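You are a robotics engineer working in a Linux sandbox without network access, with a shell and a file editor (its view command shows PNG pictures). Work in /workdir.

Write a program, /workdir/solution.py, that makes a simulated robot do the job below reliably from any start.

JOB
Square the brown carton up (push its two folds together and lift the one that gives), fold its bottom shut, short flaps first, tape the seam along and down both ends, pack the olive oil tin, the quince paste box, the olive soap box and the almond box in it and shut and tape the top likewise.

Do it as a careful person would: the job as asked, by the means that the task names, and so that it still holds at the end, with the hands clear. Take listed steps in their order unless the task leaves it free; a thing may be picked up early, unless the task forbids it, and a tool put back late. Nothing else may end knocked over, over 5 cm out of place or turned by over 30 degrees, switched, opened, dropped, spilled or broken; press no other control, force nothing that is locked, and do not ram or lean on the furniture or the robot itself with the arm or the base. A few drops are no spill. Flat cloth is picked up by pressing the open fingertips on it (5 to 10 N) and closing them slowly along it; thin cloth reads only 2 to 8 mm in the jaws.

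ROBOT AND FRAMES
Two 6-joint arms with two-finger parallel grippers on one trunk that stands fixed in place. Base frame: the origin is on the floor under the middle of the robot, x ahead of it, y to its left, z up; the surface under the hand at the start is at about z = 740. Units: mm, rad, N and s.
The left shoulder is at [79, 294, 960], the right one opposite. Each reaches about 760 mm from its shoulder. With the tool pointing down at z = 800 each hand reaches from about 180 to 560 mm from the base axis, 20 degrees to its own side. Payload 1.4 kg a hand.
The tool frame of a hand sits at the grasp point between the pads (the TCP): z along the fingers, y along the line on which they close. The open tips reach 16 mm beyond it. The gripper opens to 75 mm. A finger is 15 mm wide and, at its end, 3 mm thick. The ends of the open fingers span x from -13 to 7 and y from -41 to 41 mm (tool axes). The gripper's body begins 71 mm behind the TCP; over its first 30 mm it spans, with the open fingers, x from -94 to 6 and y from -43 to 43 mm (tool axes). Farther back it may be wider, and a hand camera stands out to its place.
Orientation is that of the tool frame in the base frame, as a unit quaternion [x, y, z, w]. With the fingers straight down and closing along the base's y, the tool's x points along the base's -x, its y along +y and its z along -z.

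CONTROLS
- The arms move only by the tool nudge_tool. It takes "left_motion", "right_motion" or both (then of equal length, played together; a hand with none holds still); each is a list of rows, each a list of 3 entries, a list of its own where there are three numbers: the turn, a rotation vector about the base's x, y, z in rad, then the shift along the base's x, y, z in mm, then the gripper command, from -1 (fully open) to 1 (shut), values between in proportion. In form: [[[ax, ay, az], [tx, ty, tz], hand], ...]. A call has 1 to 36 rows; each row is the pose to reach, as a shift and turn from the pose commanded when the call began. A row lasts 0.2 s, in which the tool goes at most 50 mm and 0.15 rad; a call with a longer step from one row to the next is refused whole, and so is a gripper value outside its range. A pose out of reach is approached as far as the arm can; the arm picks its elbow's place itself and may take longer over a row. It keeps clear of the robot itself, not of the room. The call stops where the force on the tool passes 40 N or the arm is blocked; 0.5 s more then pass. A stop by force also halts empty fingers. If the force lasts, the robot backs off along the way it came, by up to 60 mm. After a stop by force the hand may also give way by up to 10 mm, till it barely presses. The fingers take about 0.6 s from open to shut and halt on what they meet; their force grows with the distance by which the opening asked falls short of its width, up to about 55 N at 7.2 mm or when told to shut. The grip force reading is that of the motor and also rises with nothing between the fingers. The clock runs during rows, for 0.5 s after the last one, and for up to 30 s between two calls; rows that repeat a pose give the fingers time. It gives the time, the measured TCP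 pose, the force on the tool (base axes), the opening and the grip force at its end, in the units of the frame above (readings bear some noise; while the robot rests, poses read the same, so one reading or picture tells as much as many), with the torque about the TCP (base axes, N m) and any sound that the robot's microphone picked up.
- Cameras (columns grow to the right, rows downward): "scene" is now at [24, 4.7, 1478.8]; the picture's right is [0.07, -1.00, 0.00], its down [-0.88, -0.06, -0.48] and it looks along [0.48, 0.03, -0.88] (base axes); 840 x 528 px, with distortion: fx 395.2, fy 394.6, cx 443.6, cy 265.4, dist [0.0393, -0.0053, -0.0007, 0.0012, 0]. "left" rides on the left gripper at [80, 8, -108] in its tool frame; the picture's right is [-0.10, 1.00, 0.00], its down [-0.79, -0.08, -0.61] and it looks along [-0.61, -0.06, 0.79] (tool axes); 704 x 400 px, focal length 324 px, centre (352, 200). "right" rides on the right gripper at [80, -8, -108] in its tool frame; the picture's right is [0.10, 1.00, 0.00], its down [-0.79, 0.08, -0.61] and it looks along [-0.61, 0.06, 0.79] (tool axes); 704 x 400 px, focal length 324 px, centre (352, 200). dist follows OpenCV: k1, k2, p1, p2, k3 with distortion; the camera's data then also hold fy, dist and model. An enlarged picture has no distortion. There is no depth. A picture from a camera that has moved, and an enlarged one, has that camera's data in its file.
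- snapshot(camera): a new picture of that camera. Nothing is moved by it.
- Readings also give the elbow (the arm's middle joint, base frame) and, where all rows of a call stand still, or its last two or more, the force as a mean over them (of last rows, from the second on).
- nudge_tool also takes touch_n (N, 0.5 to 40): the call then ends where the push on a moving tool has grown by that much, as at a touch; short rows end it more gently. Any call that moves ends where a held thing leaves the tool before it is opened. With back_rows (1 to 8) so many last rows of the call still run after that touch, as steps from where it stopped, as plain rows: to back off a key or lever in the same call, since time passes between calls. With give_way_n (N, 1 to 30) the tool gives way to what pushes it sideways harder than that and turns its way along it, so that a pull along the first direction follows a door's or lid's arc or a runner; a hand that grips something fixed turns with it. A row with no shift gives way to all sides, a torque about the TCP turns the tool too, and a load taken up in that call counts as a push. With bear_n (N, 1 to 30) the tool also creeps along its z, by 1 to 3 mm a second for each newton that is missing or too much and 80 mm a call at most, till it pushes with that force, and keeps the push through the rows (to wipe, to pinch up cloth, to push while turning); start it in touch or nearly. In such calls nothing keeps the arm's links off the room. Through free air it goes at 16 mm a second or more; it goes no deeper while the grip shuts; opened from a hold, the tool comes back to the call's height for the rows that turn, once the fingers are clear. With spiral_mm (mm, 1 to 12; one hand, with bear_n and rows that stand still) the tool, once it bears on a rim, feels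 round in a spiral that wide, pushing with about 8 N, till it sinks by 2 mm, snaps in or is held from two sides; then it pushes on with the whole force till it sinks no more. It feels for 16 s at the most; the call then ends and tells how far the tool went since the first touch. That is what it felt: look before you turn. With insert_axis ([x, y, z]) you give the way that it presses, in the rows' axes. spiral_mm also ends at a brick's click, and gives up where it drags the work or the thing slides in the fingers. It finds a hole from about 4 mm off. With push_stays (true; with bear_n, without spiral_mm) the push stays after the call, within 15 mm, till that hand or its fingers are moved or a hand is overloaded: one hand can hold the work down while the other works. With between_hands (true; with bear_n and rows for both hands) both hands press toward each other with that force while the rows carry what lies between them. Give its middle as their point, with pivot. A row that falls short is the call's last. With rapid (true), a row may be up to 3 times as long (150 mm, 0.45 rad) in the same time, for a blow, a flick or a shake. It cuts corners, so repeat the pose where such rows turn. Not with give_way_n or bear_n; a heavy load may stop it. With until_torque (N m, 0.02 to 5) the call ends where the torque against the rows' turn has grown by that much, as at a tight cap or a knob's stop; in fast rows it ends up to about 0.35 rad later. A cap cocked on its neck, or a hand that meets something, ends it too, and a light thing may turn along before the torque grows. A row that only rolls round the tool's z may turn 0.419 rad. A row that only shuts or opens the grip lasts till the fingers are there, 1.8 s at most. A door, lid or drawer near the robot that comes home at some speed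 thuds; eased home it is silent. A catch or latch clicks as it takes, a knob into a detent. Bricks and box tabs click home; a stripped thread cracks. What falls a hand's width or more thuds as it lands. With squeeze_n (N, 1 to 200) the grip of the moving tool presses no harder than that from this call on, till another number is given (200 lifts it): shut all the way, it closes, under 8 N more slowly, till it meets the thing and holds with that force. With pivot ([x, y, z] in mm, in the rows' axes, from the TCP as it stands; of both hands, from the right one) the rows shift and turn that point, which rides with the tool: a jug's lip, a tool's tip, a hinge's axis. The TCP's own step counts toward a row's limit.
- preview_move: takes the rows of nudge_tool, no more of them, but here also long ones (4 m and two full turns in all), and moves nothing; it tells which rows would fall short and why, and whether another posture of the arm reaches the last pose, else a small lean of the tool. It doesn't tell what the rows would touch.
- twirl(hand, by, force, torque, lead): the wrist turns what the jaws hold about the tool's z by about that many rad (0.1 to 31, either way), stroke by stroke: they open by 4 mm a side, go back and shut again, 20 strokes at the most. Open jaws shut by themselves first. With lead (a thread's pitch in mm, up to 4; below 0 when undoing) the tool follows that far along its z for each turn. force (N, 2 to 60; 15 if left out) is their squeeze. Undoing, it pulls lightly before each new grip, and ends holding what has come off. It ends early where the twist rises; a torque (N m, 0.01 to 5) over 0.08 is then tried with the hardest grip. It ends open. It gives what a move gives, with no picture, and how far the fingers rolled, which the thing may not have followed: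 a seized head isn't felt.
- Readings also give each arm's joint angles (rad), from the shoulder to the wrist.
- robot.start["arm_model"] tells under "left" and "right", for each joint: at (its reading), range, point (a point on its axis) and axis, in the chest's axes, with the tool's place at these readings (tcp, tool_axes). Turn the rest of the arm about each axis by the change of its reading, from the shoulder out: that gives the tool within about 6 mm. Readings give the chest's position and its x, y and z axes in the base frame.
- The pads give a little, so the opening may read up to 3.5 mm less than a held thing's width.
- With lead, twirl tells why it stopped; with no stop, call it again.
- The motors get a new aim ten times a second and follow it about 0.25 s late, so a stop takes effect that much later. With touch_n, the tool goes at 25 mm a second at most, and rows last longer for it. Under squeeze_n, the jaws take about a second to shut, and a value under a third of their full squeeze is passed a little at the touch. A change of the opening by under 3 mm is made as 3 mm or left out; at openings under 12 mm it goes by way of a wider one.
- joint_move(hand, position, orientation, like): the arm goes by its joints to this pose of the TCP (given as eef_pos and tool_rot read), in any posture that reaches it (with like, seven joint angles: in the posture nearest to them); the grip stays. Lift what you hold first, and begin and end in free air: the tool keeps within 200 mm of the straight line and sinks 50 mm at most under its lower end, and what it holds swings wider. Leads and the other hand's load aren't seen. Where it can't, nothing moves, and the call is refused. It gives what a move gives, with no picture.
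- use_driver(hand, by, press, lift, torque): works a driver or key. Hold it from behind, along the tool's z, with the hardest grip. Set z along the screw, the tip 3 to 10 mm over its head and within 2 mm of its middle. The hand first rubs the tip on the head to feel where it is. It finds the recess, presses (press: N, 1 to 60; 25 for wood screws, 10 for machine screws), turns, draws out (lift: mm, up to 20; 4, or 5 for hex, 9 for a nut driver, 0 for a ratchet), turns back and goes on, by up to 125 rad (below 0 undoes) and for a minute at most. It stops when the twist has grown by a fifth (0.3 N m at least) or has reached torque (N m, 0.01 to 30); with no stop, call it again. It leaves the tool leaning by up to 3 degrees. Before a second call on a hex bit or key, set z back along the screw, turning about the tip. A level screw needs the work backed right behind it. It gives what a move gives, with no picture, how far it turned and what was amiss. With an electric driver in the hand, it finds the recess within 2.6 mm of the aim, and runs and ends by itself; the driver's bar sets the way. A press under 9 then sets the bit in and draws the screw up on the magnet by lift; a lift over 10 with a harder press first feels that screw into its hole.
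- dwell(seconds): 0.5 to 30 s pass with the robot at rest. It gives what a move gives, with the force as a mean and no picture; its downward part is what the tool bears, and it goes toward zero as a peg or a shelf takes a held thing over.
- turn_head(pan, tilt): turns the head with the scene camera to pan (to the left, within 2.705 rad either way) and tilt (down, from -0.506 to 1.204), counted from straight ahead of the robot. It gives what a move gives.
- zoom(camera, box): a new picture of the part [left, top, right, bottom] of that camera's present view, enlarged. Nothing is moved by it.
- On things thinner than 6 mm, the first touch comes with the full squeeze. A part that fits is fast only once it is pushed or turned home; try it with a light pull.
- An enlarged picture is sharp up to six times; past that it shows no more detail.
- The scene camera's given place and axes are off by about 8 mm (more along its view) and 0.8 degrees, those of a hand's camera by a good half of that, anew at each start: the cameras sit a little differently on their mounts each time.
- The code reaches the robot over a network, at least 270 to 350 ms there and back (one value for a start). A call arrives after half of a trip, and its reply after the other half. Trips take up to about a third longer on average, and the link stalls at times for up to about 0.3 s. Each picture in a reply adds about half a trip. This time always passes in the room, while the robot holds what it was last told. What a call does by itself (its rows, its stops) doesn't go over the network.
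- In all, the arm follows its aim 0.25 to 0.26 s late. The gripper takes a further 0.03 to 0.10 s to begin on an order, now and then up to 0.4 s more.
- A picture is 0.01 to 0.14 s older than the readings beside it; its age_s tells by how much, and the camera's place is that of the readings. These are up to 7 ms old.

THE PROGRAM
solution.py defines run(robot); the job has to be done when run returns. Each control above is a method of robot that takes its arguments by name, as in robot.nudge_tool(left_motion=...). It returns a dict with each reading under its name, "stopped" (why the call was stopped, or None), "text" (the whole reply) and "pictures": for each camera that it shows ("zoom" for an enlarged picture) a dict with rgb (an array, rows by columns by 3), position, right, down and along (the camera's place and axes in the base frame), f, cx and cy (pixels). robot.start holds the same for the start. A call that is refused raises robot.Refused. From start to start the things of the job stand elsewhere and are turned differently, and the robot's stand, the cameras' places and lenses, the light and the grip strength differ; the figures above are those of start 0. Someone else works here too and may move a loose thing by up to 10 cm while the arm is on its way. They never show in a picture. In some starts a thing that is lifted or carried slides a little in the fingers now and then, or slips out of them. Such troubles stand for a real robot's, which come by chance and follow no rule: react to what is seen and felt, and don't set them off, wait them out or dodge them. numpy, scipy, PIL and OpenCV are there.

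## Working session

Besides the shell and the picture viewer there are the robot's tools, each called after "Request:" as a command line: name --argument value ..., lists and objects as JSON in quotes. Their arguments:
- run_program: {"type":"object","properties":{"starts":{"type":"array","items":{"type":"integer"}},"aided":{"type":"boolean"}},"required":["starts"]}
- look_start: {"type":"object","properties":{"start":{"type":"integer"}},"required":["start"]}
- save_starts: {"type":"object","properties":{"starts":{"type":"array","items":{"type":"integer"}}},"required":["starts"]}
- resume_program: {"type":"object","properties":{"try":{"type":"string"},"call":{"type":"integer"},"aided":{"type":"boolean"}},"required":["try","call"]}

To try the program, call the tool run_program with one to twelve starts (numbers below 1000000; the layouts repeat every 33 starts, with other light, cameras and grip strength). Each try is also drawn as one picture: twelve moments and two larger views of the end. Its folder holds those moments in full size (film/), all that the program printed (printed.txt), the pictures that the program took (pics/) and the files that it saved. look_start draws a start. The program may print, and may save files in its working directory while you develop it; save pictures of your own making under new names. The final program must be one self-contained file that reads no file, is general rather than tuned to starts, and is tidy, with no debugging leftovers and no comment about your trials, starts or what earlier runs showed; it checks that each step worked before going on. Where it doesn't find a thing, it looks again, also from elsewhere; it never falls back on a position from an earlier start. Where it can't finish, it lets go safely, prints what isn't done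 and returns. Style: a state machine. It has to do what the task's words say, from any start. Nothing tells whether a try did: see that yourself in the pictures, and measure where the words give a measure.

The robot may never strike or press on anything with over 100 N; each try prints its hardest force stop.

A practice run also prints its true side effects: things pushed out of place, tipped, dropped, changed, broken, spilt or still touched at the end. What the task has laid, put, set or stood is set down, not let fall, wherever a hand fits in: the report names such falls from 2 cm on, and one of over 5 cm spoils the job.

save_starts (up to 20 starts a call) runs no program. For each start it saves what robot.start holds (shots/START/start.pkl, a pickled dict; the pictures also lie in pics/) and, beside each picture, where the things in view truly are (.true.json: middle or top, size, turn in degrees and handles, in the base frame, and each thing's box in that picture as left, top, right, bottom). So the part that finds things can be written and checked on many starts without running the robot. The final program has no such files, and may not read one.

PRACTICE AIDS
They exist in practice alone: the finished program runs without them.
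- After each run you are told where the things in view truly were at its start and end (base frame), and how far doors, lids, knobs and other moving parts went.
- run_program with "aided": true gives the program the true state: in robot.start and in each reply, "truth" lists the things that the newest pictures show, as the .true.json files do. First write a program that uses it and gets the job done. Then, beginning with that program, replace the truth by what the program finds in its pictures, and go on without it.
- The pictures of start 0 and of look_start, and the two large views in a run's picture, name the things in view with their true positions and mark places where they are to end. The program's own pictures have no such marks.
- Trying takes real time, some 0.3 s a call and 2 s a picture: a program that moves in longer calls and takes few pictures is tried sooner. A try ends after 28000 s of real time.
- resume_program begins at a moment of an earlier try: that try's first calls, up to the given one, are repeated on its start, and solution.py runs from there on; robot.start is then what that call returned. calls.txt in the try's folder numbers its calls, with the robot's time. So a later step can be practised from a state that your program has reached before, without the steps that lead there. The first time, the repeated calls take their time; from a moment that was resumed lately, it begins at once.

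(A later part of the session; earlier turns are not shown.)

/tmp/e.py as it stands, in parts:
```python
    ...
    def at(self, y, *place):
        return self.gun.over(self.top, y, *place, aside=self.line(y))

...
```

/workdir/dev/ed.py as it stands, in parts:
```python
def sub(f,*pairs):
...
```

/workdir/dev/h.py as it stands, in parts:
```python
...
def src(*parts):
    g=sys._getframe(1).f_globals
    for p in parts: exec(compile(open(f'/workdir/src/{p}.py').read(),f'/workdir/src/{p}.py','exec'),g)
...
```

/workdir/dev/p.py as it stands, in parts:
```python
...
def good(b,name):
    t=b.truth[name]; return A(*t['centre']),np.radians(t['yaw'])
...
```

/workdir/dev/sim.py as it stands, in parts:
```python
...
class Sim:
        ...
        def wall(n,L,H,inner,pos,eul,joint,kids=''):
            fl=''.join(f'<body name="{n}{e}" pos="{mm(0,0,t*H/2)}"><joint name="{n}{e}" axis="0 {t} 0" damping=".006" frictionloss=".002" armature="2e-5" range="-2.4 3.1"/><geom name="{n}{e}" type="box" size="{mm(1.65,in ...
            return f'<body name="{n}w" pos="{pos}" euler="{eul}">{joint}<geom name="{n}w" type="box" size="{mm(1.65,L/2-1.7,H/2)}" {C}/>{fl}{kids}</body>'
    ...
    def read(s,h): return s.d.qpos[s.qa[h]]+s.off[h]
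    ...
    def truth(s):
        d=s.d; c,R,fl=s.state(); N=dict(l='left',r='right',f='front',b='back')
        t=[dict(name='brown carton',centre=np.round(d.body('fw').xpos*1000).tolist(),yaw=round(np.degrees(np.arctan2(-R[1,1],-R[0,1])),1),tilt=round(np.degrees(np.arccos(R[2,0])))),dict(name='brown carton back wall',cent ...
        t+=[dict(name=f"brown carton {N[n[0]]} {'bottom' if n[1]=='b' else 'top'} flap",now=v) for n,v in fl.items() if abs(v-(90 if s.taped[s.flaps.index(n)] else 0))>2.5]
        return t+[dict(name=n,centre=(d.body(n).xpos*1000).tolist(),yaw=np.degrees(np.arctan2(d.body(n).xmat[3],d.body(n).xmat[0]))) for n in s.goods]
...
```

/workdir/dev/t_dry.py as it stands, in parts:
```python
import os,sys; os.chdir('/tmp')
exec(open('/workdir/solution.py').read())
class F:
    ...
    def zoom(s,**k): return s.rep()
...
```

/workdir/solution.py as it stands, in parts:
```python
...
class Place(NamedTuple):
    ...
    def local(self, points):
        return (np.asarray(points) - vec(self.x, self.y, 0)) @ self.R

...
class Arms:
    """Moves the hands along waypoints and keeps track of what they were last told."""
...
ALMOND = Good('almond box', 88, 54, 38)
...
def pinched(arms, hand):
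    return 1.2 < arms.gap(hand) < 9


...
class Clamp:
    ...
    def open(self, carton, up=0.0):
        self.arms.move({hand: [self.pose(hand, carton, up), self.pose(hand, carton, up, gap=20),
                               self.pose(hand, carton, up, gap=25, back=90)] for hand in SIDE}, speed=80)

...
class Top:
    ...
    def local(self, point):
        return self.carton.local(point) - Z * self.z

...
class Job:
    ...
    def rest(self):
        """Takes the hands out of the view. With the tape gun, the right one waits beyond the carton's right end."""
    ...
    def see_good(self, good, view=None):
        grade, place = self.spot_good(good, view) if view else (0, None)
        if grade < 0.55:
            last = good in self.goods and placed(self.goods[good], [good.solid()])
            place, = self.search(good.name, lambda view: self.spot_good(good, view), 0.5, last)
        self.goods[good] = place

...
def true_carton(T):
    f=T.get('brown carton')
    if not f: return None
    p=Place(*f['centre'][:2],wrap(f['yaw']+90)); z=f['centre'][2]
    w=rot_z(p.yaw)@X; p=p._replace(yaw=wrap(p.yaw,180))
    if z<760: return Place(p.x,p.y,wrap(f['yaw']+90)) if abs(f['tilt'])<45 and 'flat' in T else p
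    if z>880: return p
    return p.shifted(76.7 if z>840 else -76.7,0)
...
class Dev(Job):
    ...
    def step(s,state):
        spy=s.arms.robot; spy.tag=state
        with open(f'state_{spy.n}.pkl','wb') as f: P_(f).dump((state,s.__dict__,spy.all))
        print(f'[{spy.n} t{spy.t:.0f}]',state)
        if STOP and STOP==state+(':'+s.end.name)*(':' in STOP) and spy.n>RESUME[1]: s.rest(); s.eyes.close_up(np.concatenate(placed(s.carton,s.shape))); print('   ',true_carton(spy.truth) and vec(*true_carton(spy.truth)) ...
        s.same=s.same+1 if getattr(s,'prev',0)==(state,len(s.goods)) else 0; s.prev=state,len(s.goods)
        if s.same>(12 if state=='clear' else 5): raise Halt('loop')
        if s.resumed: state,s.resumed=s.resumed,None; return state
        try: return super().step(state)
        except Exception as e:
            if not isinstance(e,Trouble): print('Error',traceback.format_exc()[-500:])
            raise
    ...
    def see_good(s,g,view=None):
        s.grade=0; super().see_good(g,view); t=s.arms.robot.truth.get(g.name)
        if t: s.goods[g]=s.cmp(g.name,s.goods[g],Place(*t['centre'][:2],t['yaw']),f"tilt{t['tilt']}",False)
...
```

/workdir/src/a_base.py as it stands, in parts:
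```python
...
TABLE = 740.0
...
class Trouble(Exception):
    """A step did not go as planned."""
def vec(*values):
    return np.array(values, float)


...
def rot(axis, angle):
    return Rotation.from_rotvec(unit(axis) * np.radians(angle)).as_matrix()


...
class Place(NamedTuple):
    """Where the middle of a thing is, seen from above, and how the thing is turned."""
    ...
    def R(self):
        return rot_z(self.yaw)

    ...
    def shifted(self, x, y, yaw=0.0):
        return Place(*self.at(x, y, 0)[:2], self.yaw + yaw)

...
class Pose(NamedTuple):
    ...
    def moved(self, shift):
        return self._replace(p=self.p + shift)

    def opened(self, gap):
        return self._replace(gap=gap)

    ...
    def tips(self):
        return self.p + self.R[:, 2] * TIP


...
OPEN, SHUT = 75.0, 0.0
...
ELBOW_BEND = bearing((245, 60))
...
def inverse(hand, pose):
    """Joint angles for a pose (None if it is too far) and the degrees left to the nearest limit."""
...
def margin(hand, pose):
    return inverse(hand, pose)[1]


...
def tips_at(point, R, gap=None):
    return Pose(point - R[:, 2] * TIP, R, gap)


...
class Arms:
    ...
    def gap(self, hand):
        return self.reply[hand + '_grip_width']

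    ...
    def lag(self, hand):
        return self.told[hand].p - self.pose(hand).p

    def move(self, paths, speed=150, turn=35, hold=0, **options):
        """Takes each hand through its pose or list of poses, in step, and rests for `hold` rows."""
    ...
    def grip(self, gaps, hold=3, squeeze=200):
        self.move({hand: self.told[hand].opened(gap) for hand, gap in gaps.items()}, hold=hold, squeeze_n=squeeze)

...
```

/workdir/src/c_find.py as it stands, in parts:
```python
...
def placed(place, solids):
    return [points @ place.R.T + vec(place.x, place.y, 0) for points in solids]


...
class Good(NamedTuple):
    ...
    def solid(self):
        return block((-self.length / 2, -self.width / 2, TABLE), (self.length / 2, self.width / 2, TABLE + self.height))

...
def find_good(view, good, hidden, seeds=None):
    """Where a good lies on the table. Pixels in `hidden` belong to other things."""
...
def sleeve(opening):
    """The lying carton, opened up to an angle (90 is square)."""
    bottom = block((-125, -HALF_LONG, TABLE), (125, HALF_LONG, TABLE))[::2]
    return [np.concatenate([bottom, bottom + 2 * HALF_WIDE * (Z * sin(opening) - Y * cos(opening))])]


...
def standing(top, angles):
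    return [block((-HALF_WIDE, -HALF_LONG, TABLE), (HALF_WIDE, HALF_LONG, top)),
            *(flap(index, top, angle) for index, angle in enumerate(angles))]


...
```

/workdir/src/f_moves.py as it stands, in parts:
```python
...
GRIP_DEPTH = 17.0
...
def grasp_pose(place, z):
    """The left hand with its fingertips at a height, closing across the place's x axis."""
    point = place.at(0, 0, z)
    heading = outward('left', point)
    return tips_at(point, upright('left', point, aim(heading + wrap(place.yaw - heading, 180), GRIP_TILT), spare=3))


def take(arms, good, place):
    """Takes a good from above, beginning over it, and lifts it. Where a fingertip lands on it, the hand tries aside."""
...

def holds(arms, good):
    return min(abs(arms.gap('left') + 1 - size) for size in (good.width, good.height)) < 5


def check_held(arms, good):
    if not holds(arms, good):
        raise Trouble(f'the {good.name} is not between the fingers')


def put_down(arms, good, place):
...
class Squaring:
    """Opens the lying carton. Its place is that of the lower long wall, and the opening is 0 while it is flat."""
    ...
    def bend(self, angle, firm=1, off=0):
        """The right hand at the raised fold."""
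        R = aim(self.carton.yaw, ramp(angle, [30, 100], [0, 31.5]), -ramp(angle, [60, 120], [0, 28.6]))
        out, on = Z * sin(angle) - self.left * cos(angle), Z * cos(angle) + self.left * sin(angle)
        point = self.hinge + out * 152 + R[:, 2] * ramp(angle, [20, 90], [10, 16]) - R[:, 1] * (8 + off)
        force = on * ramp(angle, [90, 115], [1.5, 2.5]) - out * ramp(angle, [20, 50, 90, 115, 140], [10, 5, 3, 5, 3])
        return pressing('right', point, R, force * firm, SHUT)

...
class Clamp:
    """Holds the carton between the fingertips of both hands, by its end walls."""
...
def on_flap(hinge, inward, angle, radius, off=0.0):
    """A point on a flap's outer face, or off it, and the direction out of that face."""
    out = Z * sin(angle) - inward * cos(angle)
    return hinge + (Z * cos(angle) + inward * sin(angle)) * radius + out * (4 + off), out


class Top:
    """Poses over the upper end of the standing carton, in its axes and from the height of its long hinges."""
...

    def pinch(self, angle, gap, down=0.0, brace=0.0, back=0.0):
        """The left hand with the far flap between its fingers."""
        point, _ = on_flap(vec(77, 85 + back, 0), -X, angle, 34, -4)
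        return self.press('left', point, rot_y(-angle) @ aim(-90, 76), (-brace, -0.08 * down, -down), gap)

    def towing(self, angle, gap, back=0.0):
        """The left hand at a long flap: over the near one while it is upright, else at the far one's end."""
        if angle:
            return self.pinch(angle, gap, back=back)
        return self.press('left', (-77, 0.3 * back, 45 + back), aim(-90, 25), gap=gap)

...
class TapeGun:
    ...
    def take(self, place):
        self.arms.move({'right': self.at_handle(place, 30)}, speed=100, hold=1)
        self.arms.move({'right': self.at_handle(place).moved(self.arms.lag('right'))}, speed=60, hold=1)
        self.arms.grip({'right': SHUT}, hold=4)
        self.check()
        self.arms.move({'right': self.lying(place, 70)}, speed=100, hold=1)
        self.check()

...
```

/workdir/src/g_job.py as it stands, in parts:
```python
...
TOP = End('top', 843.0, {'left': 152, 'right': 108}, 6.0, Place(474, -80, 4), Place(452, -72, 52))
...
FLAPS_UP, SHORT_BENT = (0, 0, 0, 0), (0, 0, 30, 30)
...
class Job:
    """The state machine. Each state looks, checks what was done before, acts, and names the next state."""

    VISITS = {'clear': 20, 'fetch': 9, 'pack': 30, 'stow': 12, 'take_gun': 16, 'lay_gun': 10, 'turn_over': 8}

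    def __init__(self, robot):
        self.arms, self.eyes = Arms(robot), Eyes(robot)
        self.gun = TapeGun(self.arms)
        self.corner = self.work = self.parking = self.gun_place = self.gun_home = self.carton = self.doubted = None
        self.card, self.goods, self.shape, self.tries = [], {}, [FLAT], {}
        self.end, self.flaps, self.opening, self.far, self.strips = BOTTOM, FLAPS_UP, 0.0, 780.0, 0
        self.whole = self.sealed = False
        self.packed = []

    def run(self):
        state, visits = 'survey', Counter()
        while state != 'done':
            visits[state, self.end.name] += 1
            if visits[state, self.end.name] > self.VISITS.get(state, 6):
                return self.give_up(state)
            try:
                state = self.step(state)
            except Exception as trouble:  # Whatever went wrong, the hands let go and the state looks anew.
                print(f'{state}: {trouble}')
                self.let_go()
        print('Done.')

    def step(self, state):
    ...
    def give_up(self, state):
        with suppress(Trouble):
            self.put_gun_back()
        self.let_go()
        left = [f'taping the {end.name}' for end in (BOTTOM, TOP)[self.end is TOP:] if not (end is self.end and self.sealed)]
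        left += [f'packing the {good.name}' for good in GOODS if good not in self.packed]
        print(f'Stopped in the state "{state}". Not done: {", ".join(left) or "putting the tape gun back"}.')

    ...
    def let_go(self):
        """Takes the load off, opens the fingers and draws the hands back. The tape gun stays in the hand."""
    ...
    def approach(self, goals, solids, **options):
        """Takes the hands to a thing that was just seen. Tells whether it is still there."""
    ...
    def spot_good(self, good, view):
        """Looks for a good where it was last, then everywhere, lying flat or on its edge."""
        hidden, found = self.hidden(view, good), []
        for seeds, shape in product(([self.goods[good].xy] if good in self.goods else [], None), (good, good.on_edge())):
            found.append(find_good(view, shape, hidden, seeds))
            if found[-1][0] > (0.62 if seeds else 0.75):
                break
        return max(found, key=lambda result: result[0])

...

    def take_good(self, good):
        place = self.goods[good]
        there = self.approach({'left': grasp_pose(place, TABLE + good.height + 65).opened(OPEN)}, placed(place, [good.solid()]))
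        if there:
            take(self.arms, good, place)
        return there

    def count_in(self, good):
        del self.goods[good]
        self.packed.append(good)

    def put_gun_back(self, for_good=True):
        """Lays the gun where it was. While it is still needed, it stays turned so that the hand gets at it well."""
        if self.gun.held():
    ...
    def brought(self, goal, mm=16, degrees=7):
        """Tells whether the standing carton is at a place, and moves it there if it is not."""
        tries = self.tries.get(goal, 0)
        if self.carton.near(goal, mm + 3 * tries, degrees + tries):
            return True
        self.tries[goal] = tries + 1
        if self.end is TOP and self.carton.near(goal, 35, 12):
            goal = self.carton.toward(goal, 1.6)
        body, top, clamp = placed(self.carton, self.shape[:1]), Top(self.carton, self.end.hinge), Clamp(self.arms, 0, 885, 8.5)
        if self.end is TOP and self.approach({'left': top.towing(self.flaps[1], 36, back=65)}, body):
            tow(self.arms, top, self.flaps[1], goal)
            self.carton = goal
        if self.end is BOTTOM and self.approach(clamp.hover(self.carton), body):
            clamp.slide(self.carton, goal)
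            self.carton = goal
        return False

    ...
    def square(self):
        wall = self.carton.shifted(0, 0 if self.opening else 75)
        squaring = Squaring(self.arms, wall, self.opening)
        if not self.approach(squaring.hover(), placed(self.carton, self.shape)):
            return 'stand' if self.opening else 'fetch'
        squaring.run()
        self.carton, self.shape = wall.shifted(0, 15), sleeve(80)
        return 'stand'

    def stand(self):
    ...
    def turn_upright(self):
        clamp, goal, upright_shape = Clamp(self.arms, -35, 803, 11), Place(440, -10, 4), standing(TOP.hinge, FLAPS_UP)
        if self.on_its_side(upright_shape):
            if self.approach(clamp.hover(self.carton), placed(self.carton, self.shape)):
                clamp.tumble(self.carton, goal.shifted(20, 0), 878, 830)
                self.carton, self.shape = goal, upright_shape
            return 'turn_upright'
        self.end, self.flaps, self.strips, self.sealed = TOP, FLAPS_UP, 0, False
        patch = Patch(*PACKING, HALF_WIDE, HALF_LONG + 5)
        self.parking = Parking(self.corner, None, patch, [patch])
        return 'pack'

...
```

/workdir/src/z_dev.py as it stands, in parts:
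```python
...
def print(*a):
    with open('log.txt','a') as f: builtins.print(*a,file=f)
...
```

View /workdir/m.png

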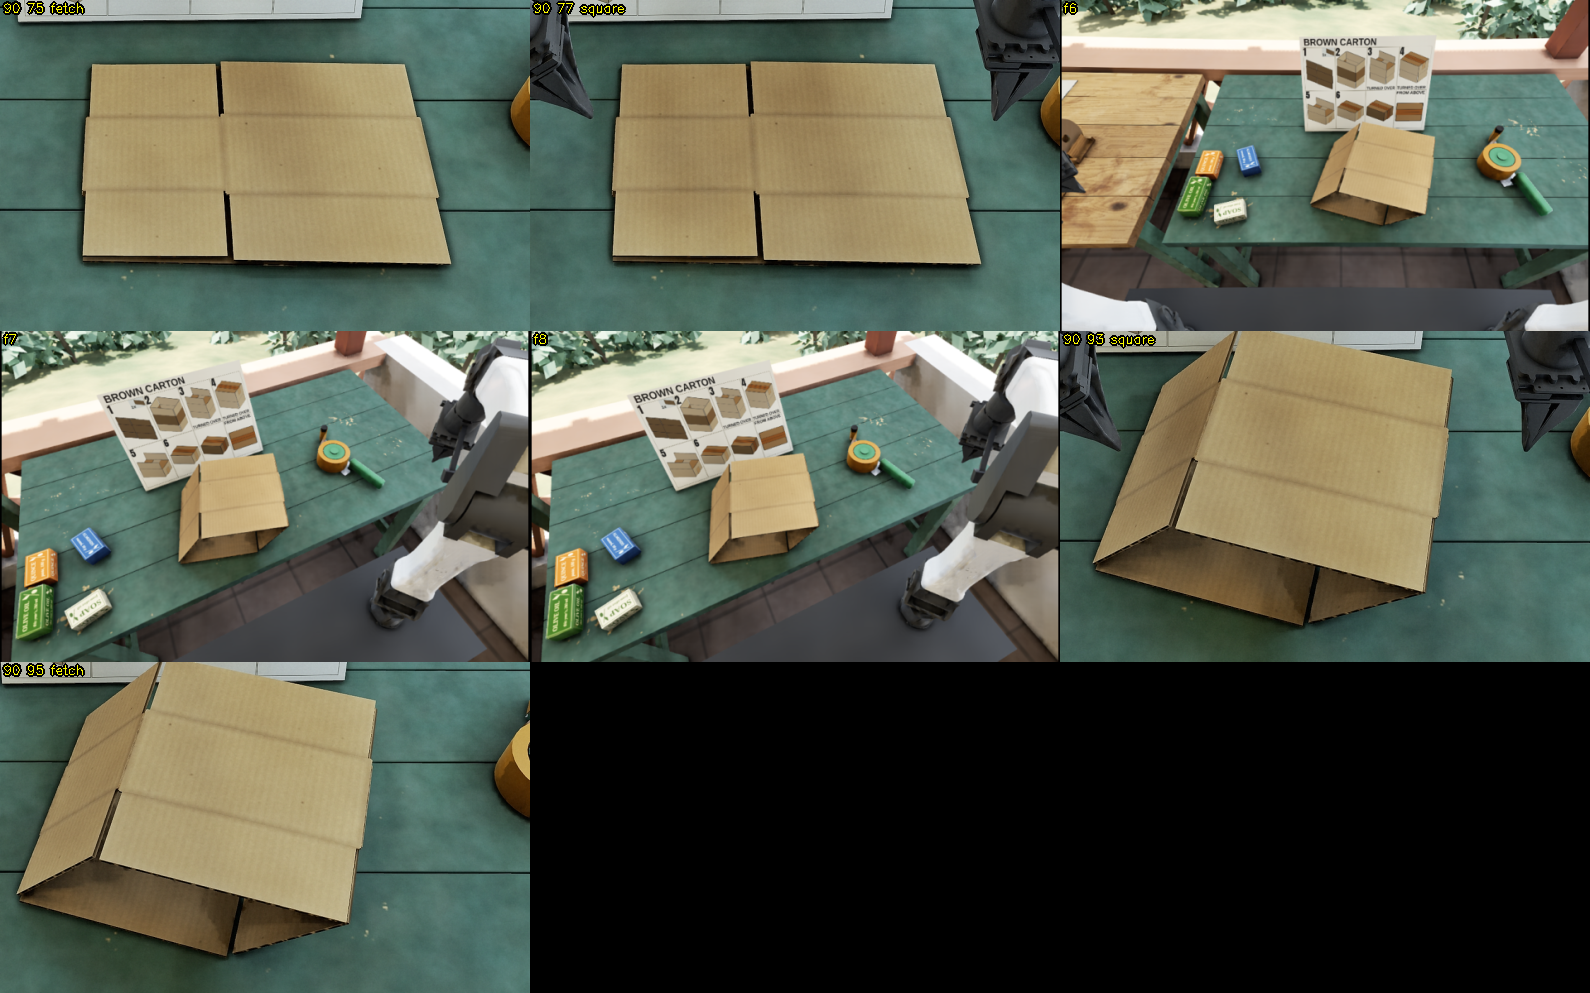

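```bash
cd /workdir/dev; python3 - <<'EOF'
from h import *
src('a_base','b_pic','c_find','d_eyes','e_plan','f_moves')
for w in (Place(508,-74,-1),Place(508,-60,0),Place(500,-100,0)):
    s=Squaring(None,w,0)
    for a in (70,90,100,110,122,132,142):
        p=s.bend(a); q,m=inverse('right',p); print(vec(*w),a,p.tips.round(),q,'bend %.1f'%(q[2]-ELBOW_BEND),'m %.1f'%m)
EOF
cd ..; grep -h "passed its limit" runs/1[2-6]*/log.txt | grep -v ">>" | cut -c1-60 | sed 's/row [0-9]*//' | sort | uniq -c
```

```text
[508. -74.  -1.] 70 [ 503. -232.  863.] [ 9.6 35.7 80.1 48.6 94.3  8.6] bend 66.3 m 39.4
[508. -74.  -1.] 90 [ 506. -190.  872.] [ 20.1  33.3  84.1  42.3 109.1  13.5] bend 70.3 m 45.7
[508. -74.  -1.] 100 [ 504. -166.  866.] [ 25.4  34.6  85.2  39.6 115.9  15.2] bend 71.4 m 48.4
[508. -74.  -1.] 110 [ 502. -144.  855.] [ 29.5  40.7  78.2  44.9 121.1  18.1] bend 64.4 m 43.1
[508. -74.  -1.] 122 [ 504. -121.  842.] [ 33.5  48.6  68.7  51.2 126.5  21.6] bend 55.0 m 36.8
[508. -74.  -1.] 132 [ 505. -102.  829.] [ 35.4  53.1  63.7  53.2 127.7  24. ] bend 49.9 m 33.9
[508. -74.  -1.] 142 [507. -87. 812.] [ 37.   57.7  59.1  54.3 128.5  26. ] bend 45.3 m 29.3
[508. -60.   0.] 70 [ 506. -218.  863.] [11.3 36.9 78.1 49.4 94.5  9.3] bend 64.3 m 38.6
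[508. -60.   0.] 90 [ 508. -176.  872.] [ 21.7  34.8  81.8  43.3 109.3  14.1] bend 68.1 m 44.7
[508. -60.   0.] 100 [ 506. -152.  865.] [ 26.9  36.1  82.7  40.7 116.   15.7] bend 69.0 m 47.3
[508. -60.   0.] 110 [ 504. -130.  855.] [ 31.   42.3  75.4  46.3 121.2  18.6] bend 61.6 m 41.7
[508. -60.   0.] 122 [ 505. -107.  842.] [ 34.9  50.5  65.3  53.  126.6  22. ] bend 51.5 m 35.0
[508. -60.   0.] 132 [506. -88. 829.] [ 36.7  55.2  59.8  55.2 127.7  24.4] bend 46.0 m 30.0
[508. -60.   0.] 142 [507. -73. 812.] [ 38.3  60.   54.7  56.6 128.6  26.3] bend 41.0 m 25.0
[ 500. -100.    0.] 70 [ 497. -258.  863.] [ 6.3 33.6 83.4 47.2 93.   4.4] bend 69.7 m 40.8
[ 500. -100.    0.] 90 [ 499. -216.  872.] [ 17.   29.7  89.8  39.  107.5   9.5] bend 76.0 m 49.0
[ 500. -100.    0.] 100 [ 497. -192.  866.] [ 22.5  30.3  92.   35.4 114.3  11.2] bend 78.2 m 52.6
[ 500. -100.    0.] 110 [ 495. -170.  856.] [ 27.   35.6  86.7  39.6 119.9  14.1] bend 72.9 m 48.5
[ 500. -100.    0.] 122 [ 496. -147.  843.] [ 31.3  42.5  79.5  44.3 125.7  17.7] bend 65.7 m 43.7
[ 500. -100.    0.] 132 [ 497. -128.  830.] [ 33.4  46.4  75.7  45.5 127.   20.2] bend 62.0 m 42.5
[ 500. -100.    0.] 142 [ 498. -113.  813.] [ 35.1  50.6  72.5  45.8 127.9  22.3] bend 58.7 m 42.2
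      3 clear: stopped in  (left hand): the force on the tool p
     10 fold_long: stopped in  (left hand): the force on the t
      1 fold_long: stopped in  (right hand): the force on the t
      1 square: stopped in  (right hand): the force on the tool
      1 tape: stopped in  (left hand): the force on the tool p
      2 tape: stopped in  (right hand): the force on the tool p
```

```bash
cd /workdir/dev; python3 - <<'EOF'
from ed import sub
sub('f_moves',"""def holds(arms, good):
    return min(abs(arms.gap('left') + 1 - size) for size in (good.width, good.height)) < 5


def check_held(arms, good):
    if not holds(arms, good):
        raise Trouble(f'the {good.name} is not between the fingers')

""","""def spans(arms, size):
    return abs(arms.gap('left') + 1 - size) < 5


def check_held(arms, good):
    if not (spans(arms, good.width) or spans(arms, good.height)):
        raise Trouble(f'the {good.name} is not between the fingers')


def lay_flat(arms, good, place):
    \"\"\"Tips a good that was taken on its edge beyond its balance, and draws the fingers out from under it.\"\"\"
    def pose(side, up=0.0):
        tipped = rot(place.R @ X, -50 * side)
        lever = place.R @ vec(0, -side * good.height / 2, good.height - GRIP_DEPTH)
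        return tips_at(place.at(0, -side * good.width / 2, TABLE + up) + tipped @ lever,
                       tipped @ grasp_pose(place, TABLE + 20).R)

    side = max((1, -1), key=lambda side: margin('left', pose(side)))
    arms.move({'left': pose(side, 45)}, speed=80, hold=1)
    down = pose(side).moved(arms.lag('left'))
    arms.move({'left': down}, speed=50, hold=1)
    arms.grip({'left': good.height + 14})
    arms.move({'left': [down.moved(Z * up - 40 * down.R[:, 2]) for up in (0, 70)]}, speed=80)

""",
"""    def pinch(self, angle, gap, down=0.0, brace=0.0, back=0.0):
        \"\"\"The left hand with the far flap between its fingers.\"\"\"
        point, _ = on_flap(vec(77, 85 + back, 0), -X, angle, 34, -4)
""","""    def pinch(self, angle, gap, down=0.0, brace=0.0, back=0.0, radius=34):
        \"\"\"The left hand with the far flap between its fingers.\"\"\"
        point, _ = on_flap(vec(77, 85 + back, 0), -X, angle, radius, -4)
""","return self.pinch(angle, gap, back=back)","return self.pinch(angle, gap, back=back, radius=44)")
sub('g_job',"""    VISITS = {'clear': 20, 'fetch': 9, 'pack': 30, 'stow': 12, 'take_gun': 16, 'lay_gun': 10, 'turn_over': 8}
""","""    VISITS = {'clear': 20, 'fetch': 9, 'pack': 30, 'stow': 12, 'take_gun': 16, 'lay_gun': 10, 'turn_over': 8}
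    AFTER_TROUBLE = {'square': 'stand'}
""","""        self.packed = []

    def run(self):
        state, visits = 'survey', Counter()
        while state != 'done':
            visits[state, self.end.name] += 1
            if visits[state, self.end.name] > self.VISITS.get(state, 6):
                return self.give_up(state)
""","""        self.packed, self.attempt = [], 0

    def run(self):
        state, visits = 'survey', Counter()
        while state != 'done':
            self.attempt = visits[state, self.end.name]
            visits[state, self.end.name] += 1
            if self.attempt >= self.VISITS.get(state, 6):
                return self.give_up(state)
""","""                self.let_go()
        print('Done.')""","""                self.let_go()
                state = self.AFTER_TROUBLE.get(state, state)
        print('Done.')""",
"""            found.append(find_good(view, shape, hidden, seeds))
            if found[-1][0] > (0.62 if seeds else 0.75):
""","""            grade, place = find_good(view, shape, hidden, seeds)
            found.append((grade - 0.08 * (shape != good), place))
            if grade > (0.62 if seeds else 0.75):
""",
("    def take_good(self, good):","    def count_in("),"""    def take_good(self, good):
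        \"\"\"Tells whether the good is in the hand now. One that lay on its edge is only laid flat.\"\"\"
        place = self.goods[good]
        over = grasp_pose(place, TABLE + good.height + 65).opened(OPEN)
        if not self.approach({'left': over}, placed(place, [good.solid()])):
            return False
        take(self.arms, good, place)
        flat = spans(self.arms, good.width)
        if not flat:
            lay_flat(self.arms, good, place)
        return flat

""",
"""        body, top, clamp = placed(self.carton, self.shape[:1]), Top(self.carton, self.end.hinge), Clamp(self.arms, 0, 885, 8.5)
""","""        body, clamp = placed(self.carton, self.shape[:1]), Clamp(self.arms, 0, 885, 8.5)
        top = Top(self.carton, self.end.hinge + (0, 6, -5)[tries % 3])
""",
"""        squaring.run()
        self.carton, self.shape = wall.shifted(0, 15), sleeve(80)
""","""        self.carton, self.shape = wall.shifted(0, 15), sleeve(80)
        squaring.run()
""",
"""        clamp, goal, upright_shape = Clamp(self.arms, -35, 803, 11), Place(440, -10, 4), standing(TOP.hinge, FLAPS_UP)
""","""        \"\"\"Where the carton did not swing far enough, it is taken nearer to its open end.\"\"\"
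        nearer = min(self.attempt, 2)
        clamp = Clamp(self.arms, -35 - 11 * nearer, 803 - 5 * nearer, 11 - nearer)
        goal, upright_shape = Place(440, -10, 4), standing(TOP.hinge, FLAPS_UP)
""")
EOF
cat ed.py; sed -n '/def take_good/,/def put_gun_back/p' ../src/g_job.py; grep -n "holds(" ../src/*.py; cat ltrace.py
```

```text
def sub(f,*pairs):
    p=f'/workdir/src/{f}.py'; s=open(p).read()
    for a,b in zip(pairs[::2],pairs[1::2]):
        if isinstance(a,tuple):
            i=s.index(a[0]); j=s.index(a[1],i) if a[1] else len(s); s=s[:i]+b+s[j:]
        else:
            assert a in s,(f,a); s=s.replace(a,b)
    open(p,'w').write(s)
    def take_good(self, good):
        """Tells whether the good is in the hand now. One that lay on its edge is only laid flat."""
        place = self.goods[good]
        over = grasp_pose(place, TABLE + good.height + 65).opened(OPEN)
        if not self.approach({'left': over}, placed(place, [good.solid()])):
            return False
        take(self.arms, good, place)
        flat = spans(self.arms, good.width)
        if not flat:
            lay_flat(self.arms, good, place)
        return flat

    def count_in(self, good):
        del self.goods[good]
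        self.packed.append(good)

    def put_gun_back(self, for_good=True):
../src/c_find.py:343:def tape_holds(view, carton, hinge):
../src/g_job.py:397:        holds = self.flaps == TAPED and tape_holds(self.eyes.last, self.carton, self.end.hinge)
_am=Arms.move
def _m(s,paths,*a,**k):
    _am(s,paths,*a,**k); rb=s.robot; j=rb.job; f=sys._getframe(1); name=f.f_code.co_name; up=f.f_back.f_code.co_name
    if name=='move' and up in('onto_flaps','along_seam','down_left_end'):
        tp=f.f_locals['s' if 's' in f.f_locals else 'self']; r=tp.roller(); key=up+str(r[2]<-40)
        if (up=='onto_flaps' and r[1]>-75 and r[2]<24 or up=='along_seam' or up=='down_left_end' and r[1]<135) and key not in tp.__dict__:
            tp.__dict__[key]=1; rb.zoom(camera='scene',box=j.eyes.box); print('  T',rb.n,up,r.round(),tp.aside)
    if name=='leave_flap' and j.end is BOTTOM:
        rb.zoom(camera='scene',box=j.eyes.box); c=true_carton(rb.truth); c and print('  F',rb.n,vec(*c).round(),(c.local(s.pose('left').tips)-Z*j.end.hinge).round(),s.gap('left'),flaps(rb.truth))
Arms.move=_m
```

```bash
cd /workdir; cat > dev/etrace.py <<'EOF'
def _t(s):
    s.rest(); s.see_good(ALMOND); am=Arms.move
    def m(a,*p,**k):
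        am(a,*p,**k)
        if sys._getframe(1).f_code.co_name=='lay_flat': a.robot.zoom(camera='scene',box=s.eyes.box); t=a.robot.truth.get(ALMOND.name); print('  L',a.robot.n,a.lag('left'),a.gap('left'),t and (t['centre'],t['tilt']))
    Arms.move=m
    r=s.take_good(ALMOND); print('took',r); s.rest(); s.see_good(ALMOND); print(s.arms.robot.truth.get(ALMOND.name)); return 'done'
Dev.test=_t
EOF
TR=99 FIX=0 ./dv "" 165_start87 74 test; cat dev/etrace.py >> solution.py
```

```text
(no output)
```

Request:
resume_program --try "165_start87" --call 74 --aided true

```text
start 87: the program ran to its end; ended at 195 s after 17 calls; force stops 0; side effects: none; picture: runs/166_start87/film.png
truly, at the start (base frame, mm): olive oil tin middle [393.0, -3.0, 759.0], turned -172.0 degrees; brown carton inside top [437.0, -223.0, 818.0], turned -98.0 degrees; quince paste box middle [425.0, 149.0, 756.0], turned -42.0 degrees; olive soap box middle [530.0, -22.0, 755.0], turned 94.0 degrees; almond box middle [621.0, 23.0, 759.0], turned -94.0 degrees; brown carton front bottom flap middle [393.0, -217.0, 742.0], turned to 0.0 degrees (shut 90.0, open 0.0); brown carton back bottom flap middle [373.0, -365.0, 751.0], turned to 0.0 degrees (shut 90.0, open 0.0); brown carton left bottom flap middle [401.0, -183.0, 748.0], turned to 0.0 degrees (shut 90.0, open 0.0); brown carton back wall middle [461.0, -377.0, 751.0], turned to 178.0 degrees (shut 90.0, open 0.0); brown carton left wall middle [486.0, -194.0, 748.0], turned to 2.0 degrees (shut 90.0, open 0.0); brown carton front top flap middle [569.0, -240.0, 742.0], turned to 0.0 degrees (shut 90.0, open 0.0); brown carton back top flap middle [550.0, -389.0, 751.0], turned to 0.0 degrees (shut 90.0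, open 0.0); brown carton left top flap middle [570.0, -205.0, 748.0], turned to 0.0 degrees (shut 90.0, open 0.0); spindle block middle [400.0, 738.0, 755.0], turned -90.0 degrees; steel press disc middle [560.0, 746.0, 806.0], turned 0.0 degrees; woven press mat middle [560.0, 798.0, 806.0], turned 0.0 degrees
truly, at the end (base frame, mm): olive oil tin middle [393.0, -3.0, 759.0], turned -172.0 degrees; brown carton inside top [437.0, -223.0, 818.0], turned -98.0 degrees; quince paste box middle [327.0, 246.0, 756.0], turned 2.0 degrees; olive soap box middle [447.0, 296.0, 755.0], turned 129.0 degrees; almond box middle [567.0, 327.0, 759.0], turned 41.0 degrees; brown carton back bottom flap middle [373.0, -365.0, 751.0], turned to 0.0 degrees (shut 90.0, open 0.0); spindle block middle [400.0, 738.0, 755.0], turned -90.0 degrees; brown carton back wall middle [461.0, -377.0, 751.0], turned to 178.0 degrees (shut 90.0, open 0.0); steel press disc middle [560.0, 746.0, 806.0], turned 0.0 degrees; green tape gun middle [569.0, -625.0, 769.0], turned -11.0 degrees; brown carton back top flap middle [550.0, -389.0, 751.0], turned to 0.0 degrees (shut 90.0, open 0.0); woven press mat middle [560.0, 798.0, 806.0], turned 0.0 degrees; brown carton front bottom flap middle [393.0, -217.0, 742.0], turned to 0.0 degrees (shut 90.0, open 0.0)
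truly, parts that move: brown carton front bottom flap turns from 90 (shut) to 0 (open) degrees: 0 at the start, 0 to 0 on the way, 0 at the end; brown carton back bottom flap turns from 90 (shut) to 0 (open) degrees: 0 at the start, 0 to 0 on the way, 0 at the end; brown carton left bottom flap turns from 90 (shut) to 0 (open) degrees: 0 at the start, 0 to 0 on the way, 0 at the end; brown carton back wall turns from 90 (shut) to 0 (open) degrees: 178 at the start, 178 to 178 on the way, 178 at the end; brown carton left wall turns from 90 (shut) to 0 (open) degrees: 2 at the start, 2 to 2 on the way, 2 at the end; brown carton front top flap turns from 90 (shut) to 0 (open) degrees: 0 at the start, 0 to 0 on the way, 0 at the end; brown carton back top flap turns from 90 (shut) to 0 (open) degrees: 0 at the start, 0 to 0 on the way, 0 at the end; brown carton left top flap turns from 90 (shut) to 0 (open) degrees: 0 at the start, 0 to 0 on the way, 0 at the end
```

```bash
cd /workdir; cat runs/166_start87/log.txt | cut -c1-200; TR=99 FIX=0 ./dv; python3 - <<'EOF'
s=open('/workdir/solution.py').read()
s=s.replace("if s.same>(12 if state=='clear' else 5)","if s.same>(12 if state=='clear' else 7)")
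s+='''
_cp=check_pinched
def check_pinched(arms,hands):
    if not all(pinched(arms,h) for h in hands):
        rb=arms.robot; rb.zoom(camera='scene',box=rb.job.eyes.box); c=true_carton(rb.truth); print('  P',rb.n,[(arms.gap(h),c and (c.local(arms.pose(h).tips)-Z*rb.job.end.hinge).round()) for h in hands])
    _cp(arms,hands)
'''
open('/workdir/solution.py','w').write(s)
EOF
python3 -m py_compile solution.py
```

```text
[74 t0] survey
[74 t0] test
    almond box [564. 313.  48.] err [  4.8   2.8 -11.2] g0.69 tilt90 BAD
  L 84 [ 1.8  0.5 13.3] 37.4 ([596.0, 307.0, 812.0], 140)
  L 86 [ 0.8 -0.4  0.9] 37.4 ([587.0, 305.0, 782.0], 139)
  L 89 [ 2.1  1.4 10.3] 52.5 ([567.0, 327.0, 759.0], 180)
took False
{'name': 'almond box', 'centre': [567.0, 327.0, 759.0], 'size': [88.0, 54.0, 38.0], 'yaw': 41.0, 'tilt': 180, 'foot_top_z': [740.0, 778.0]}
Done.
```

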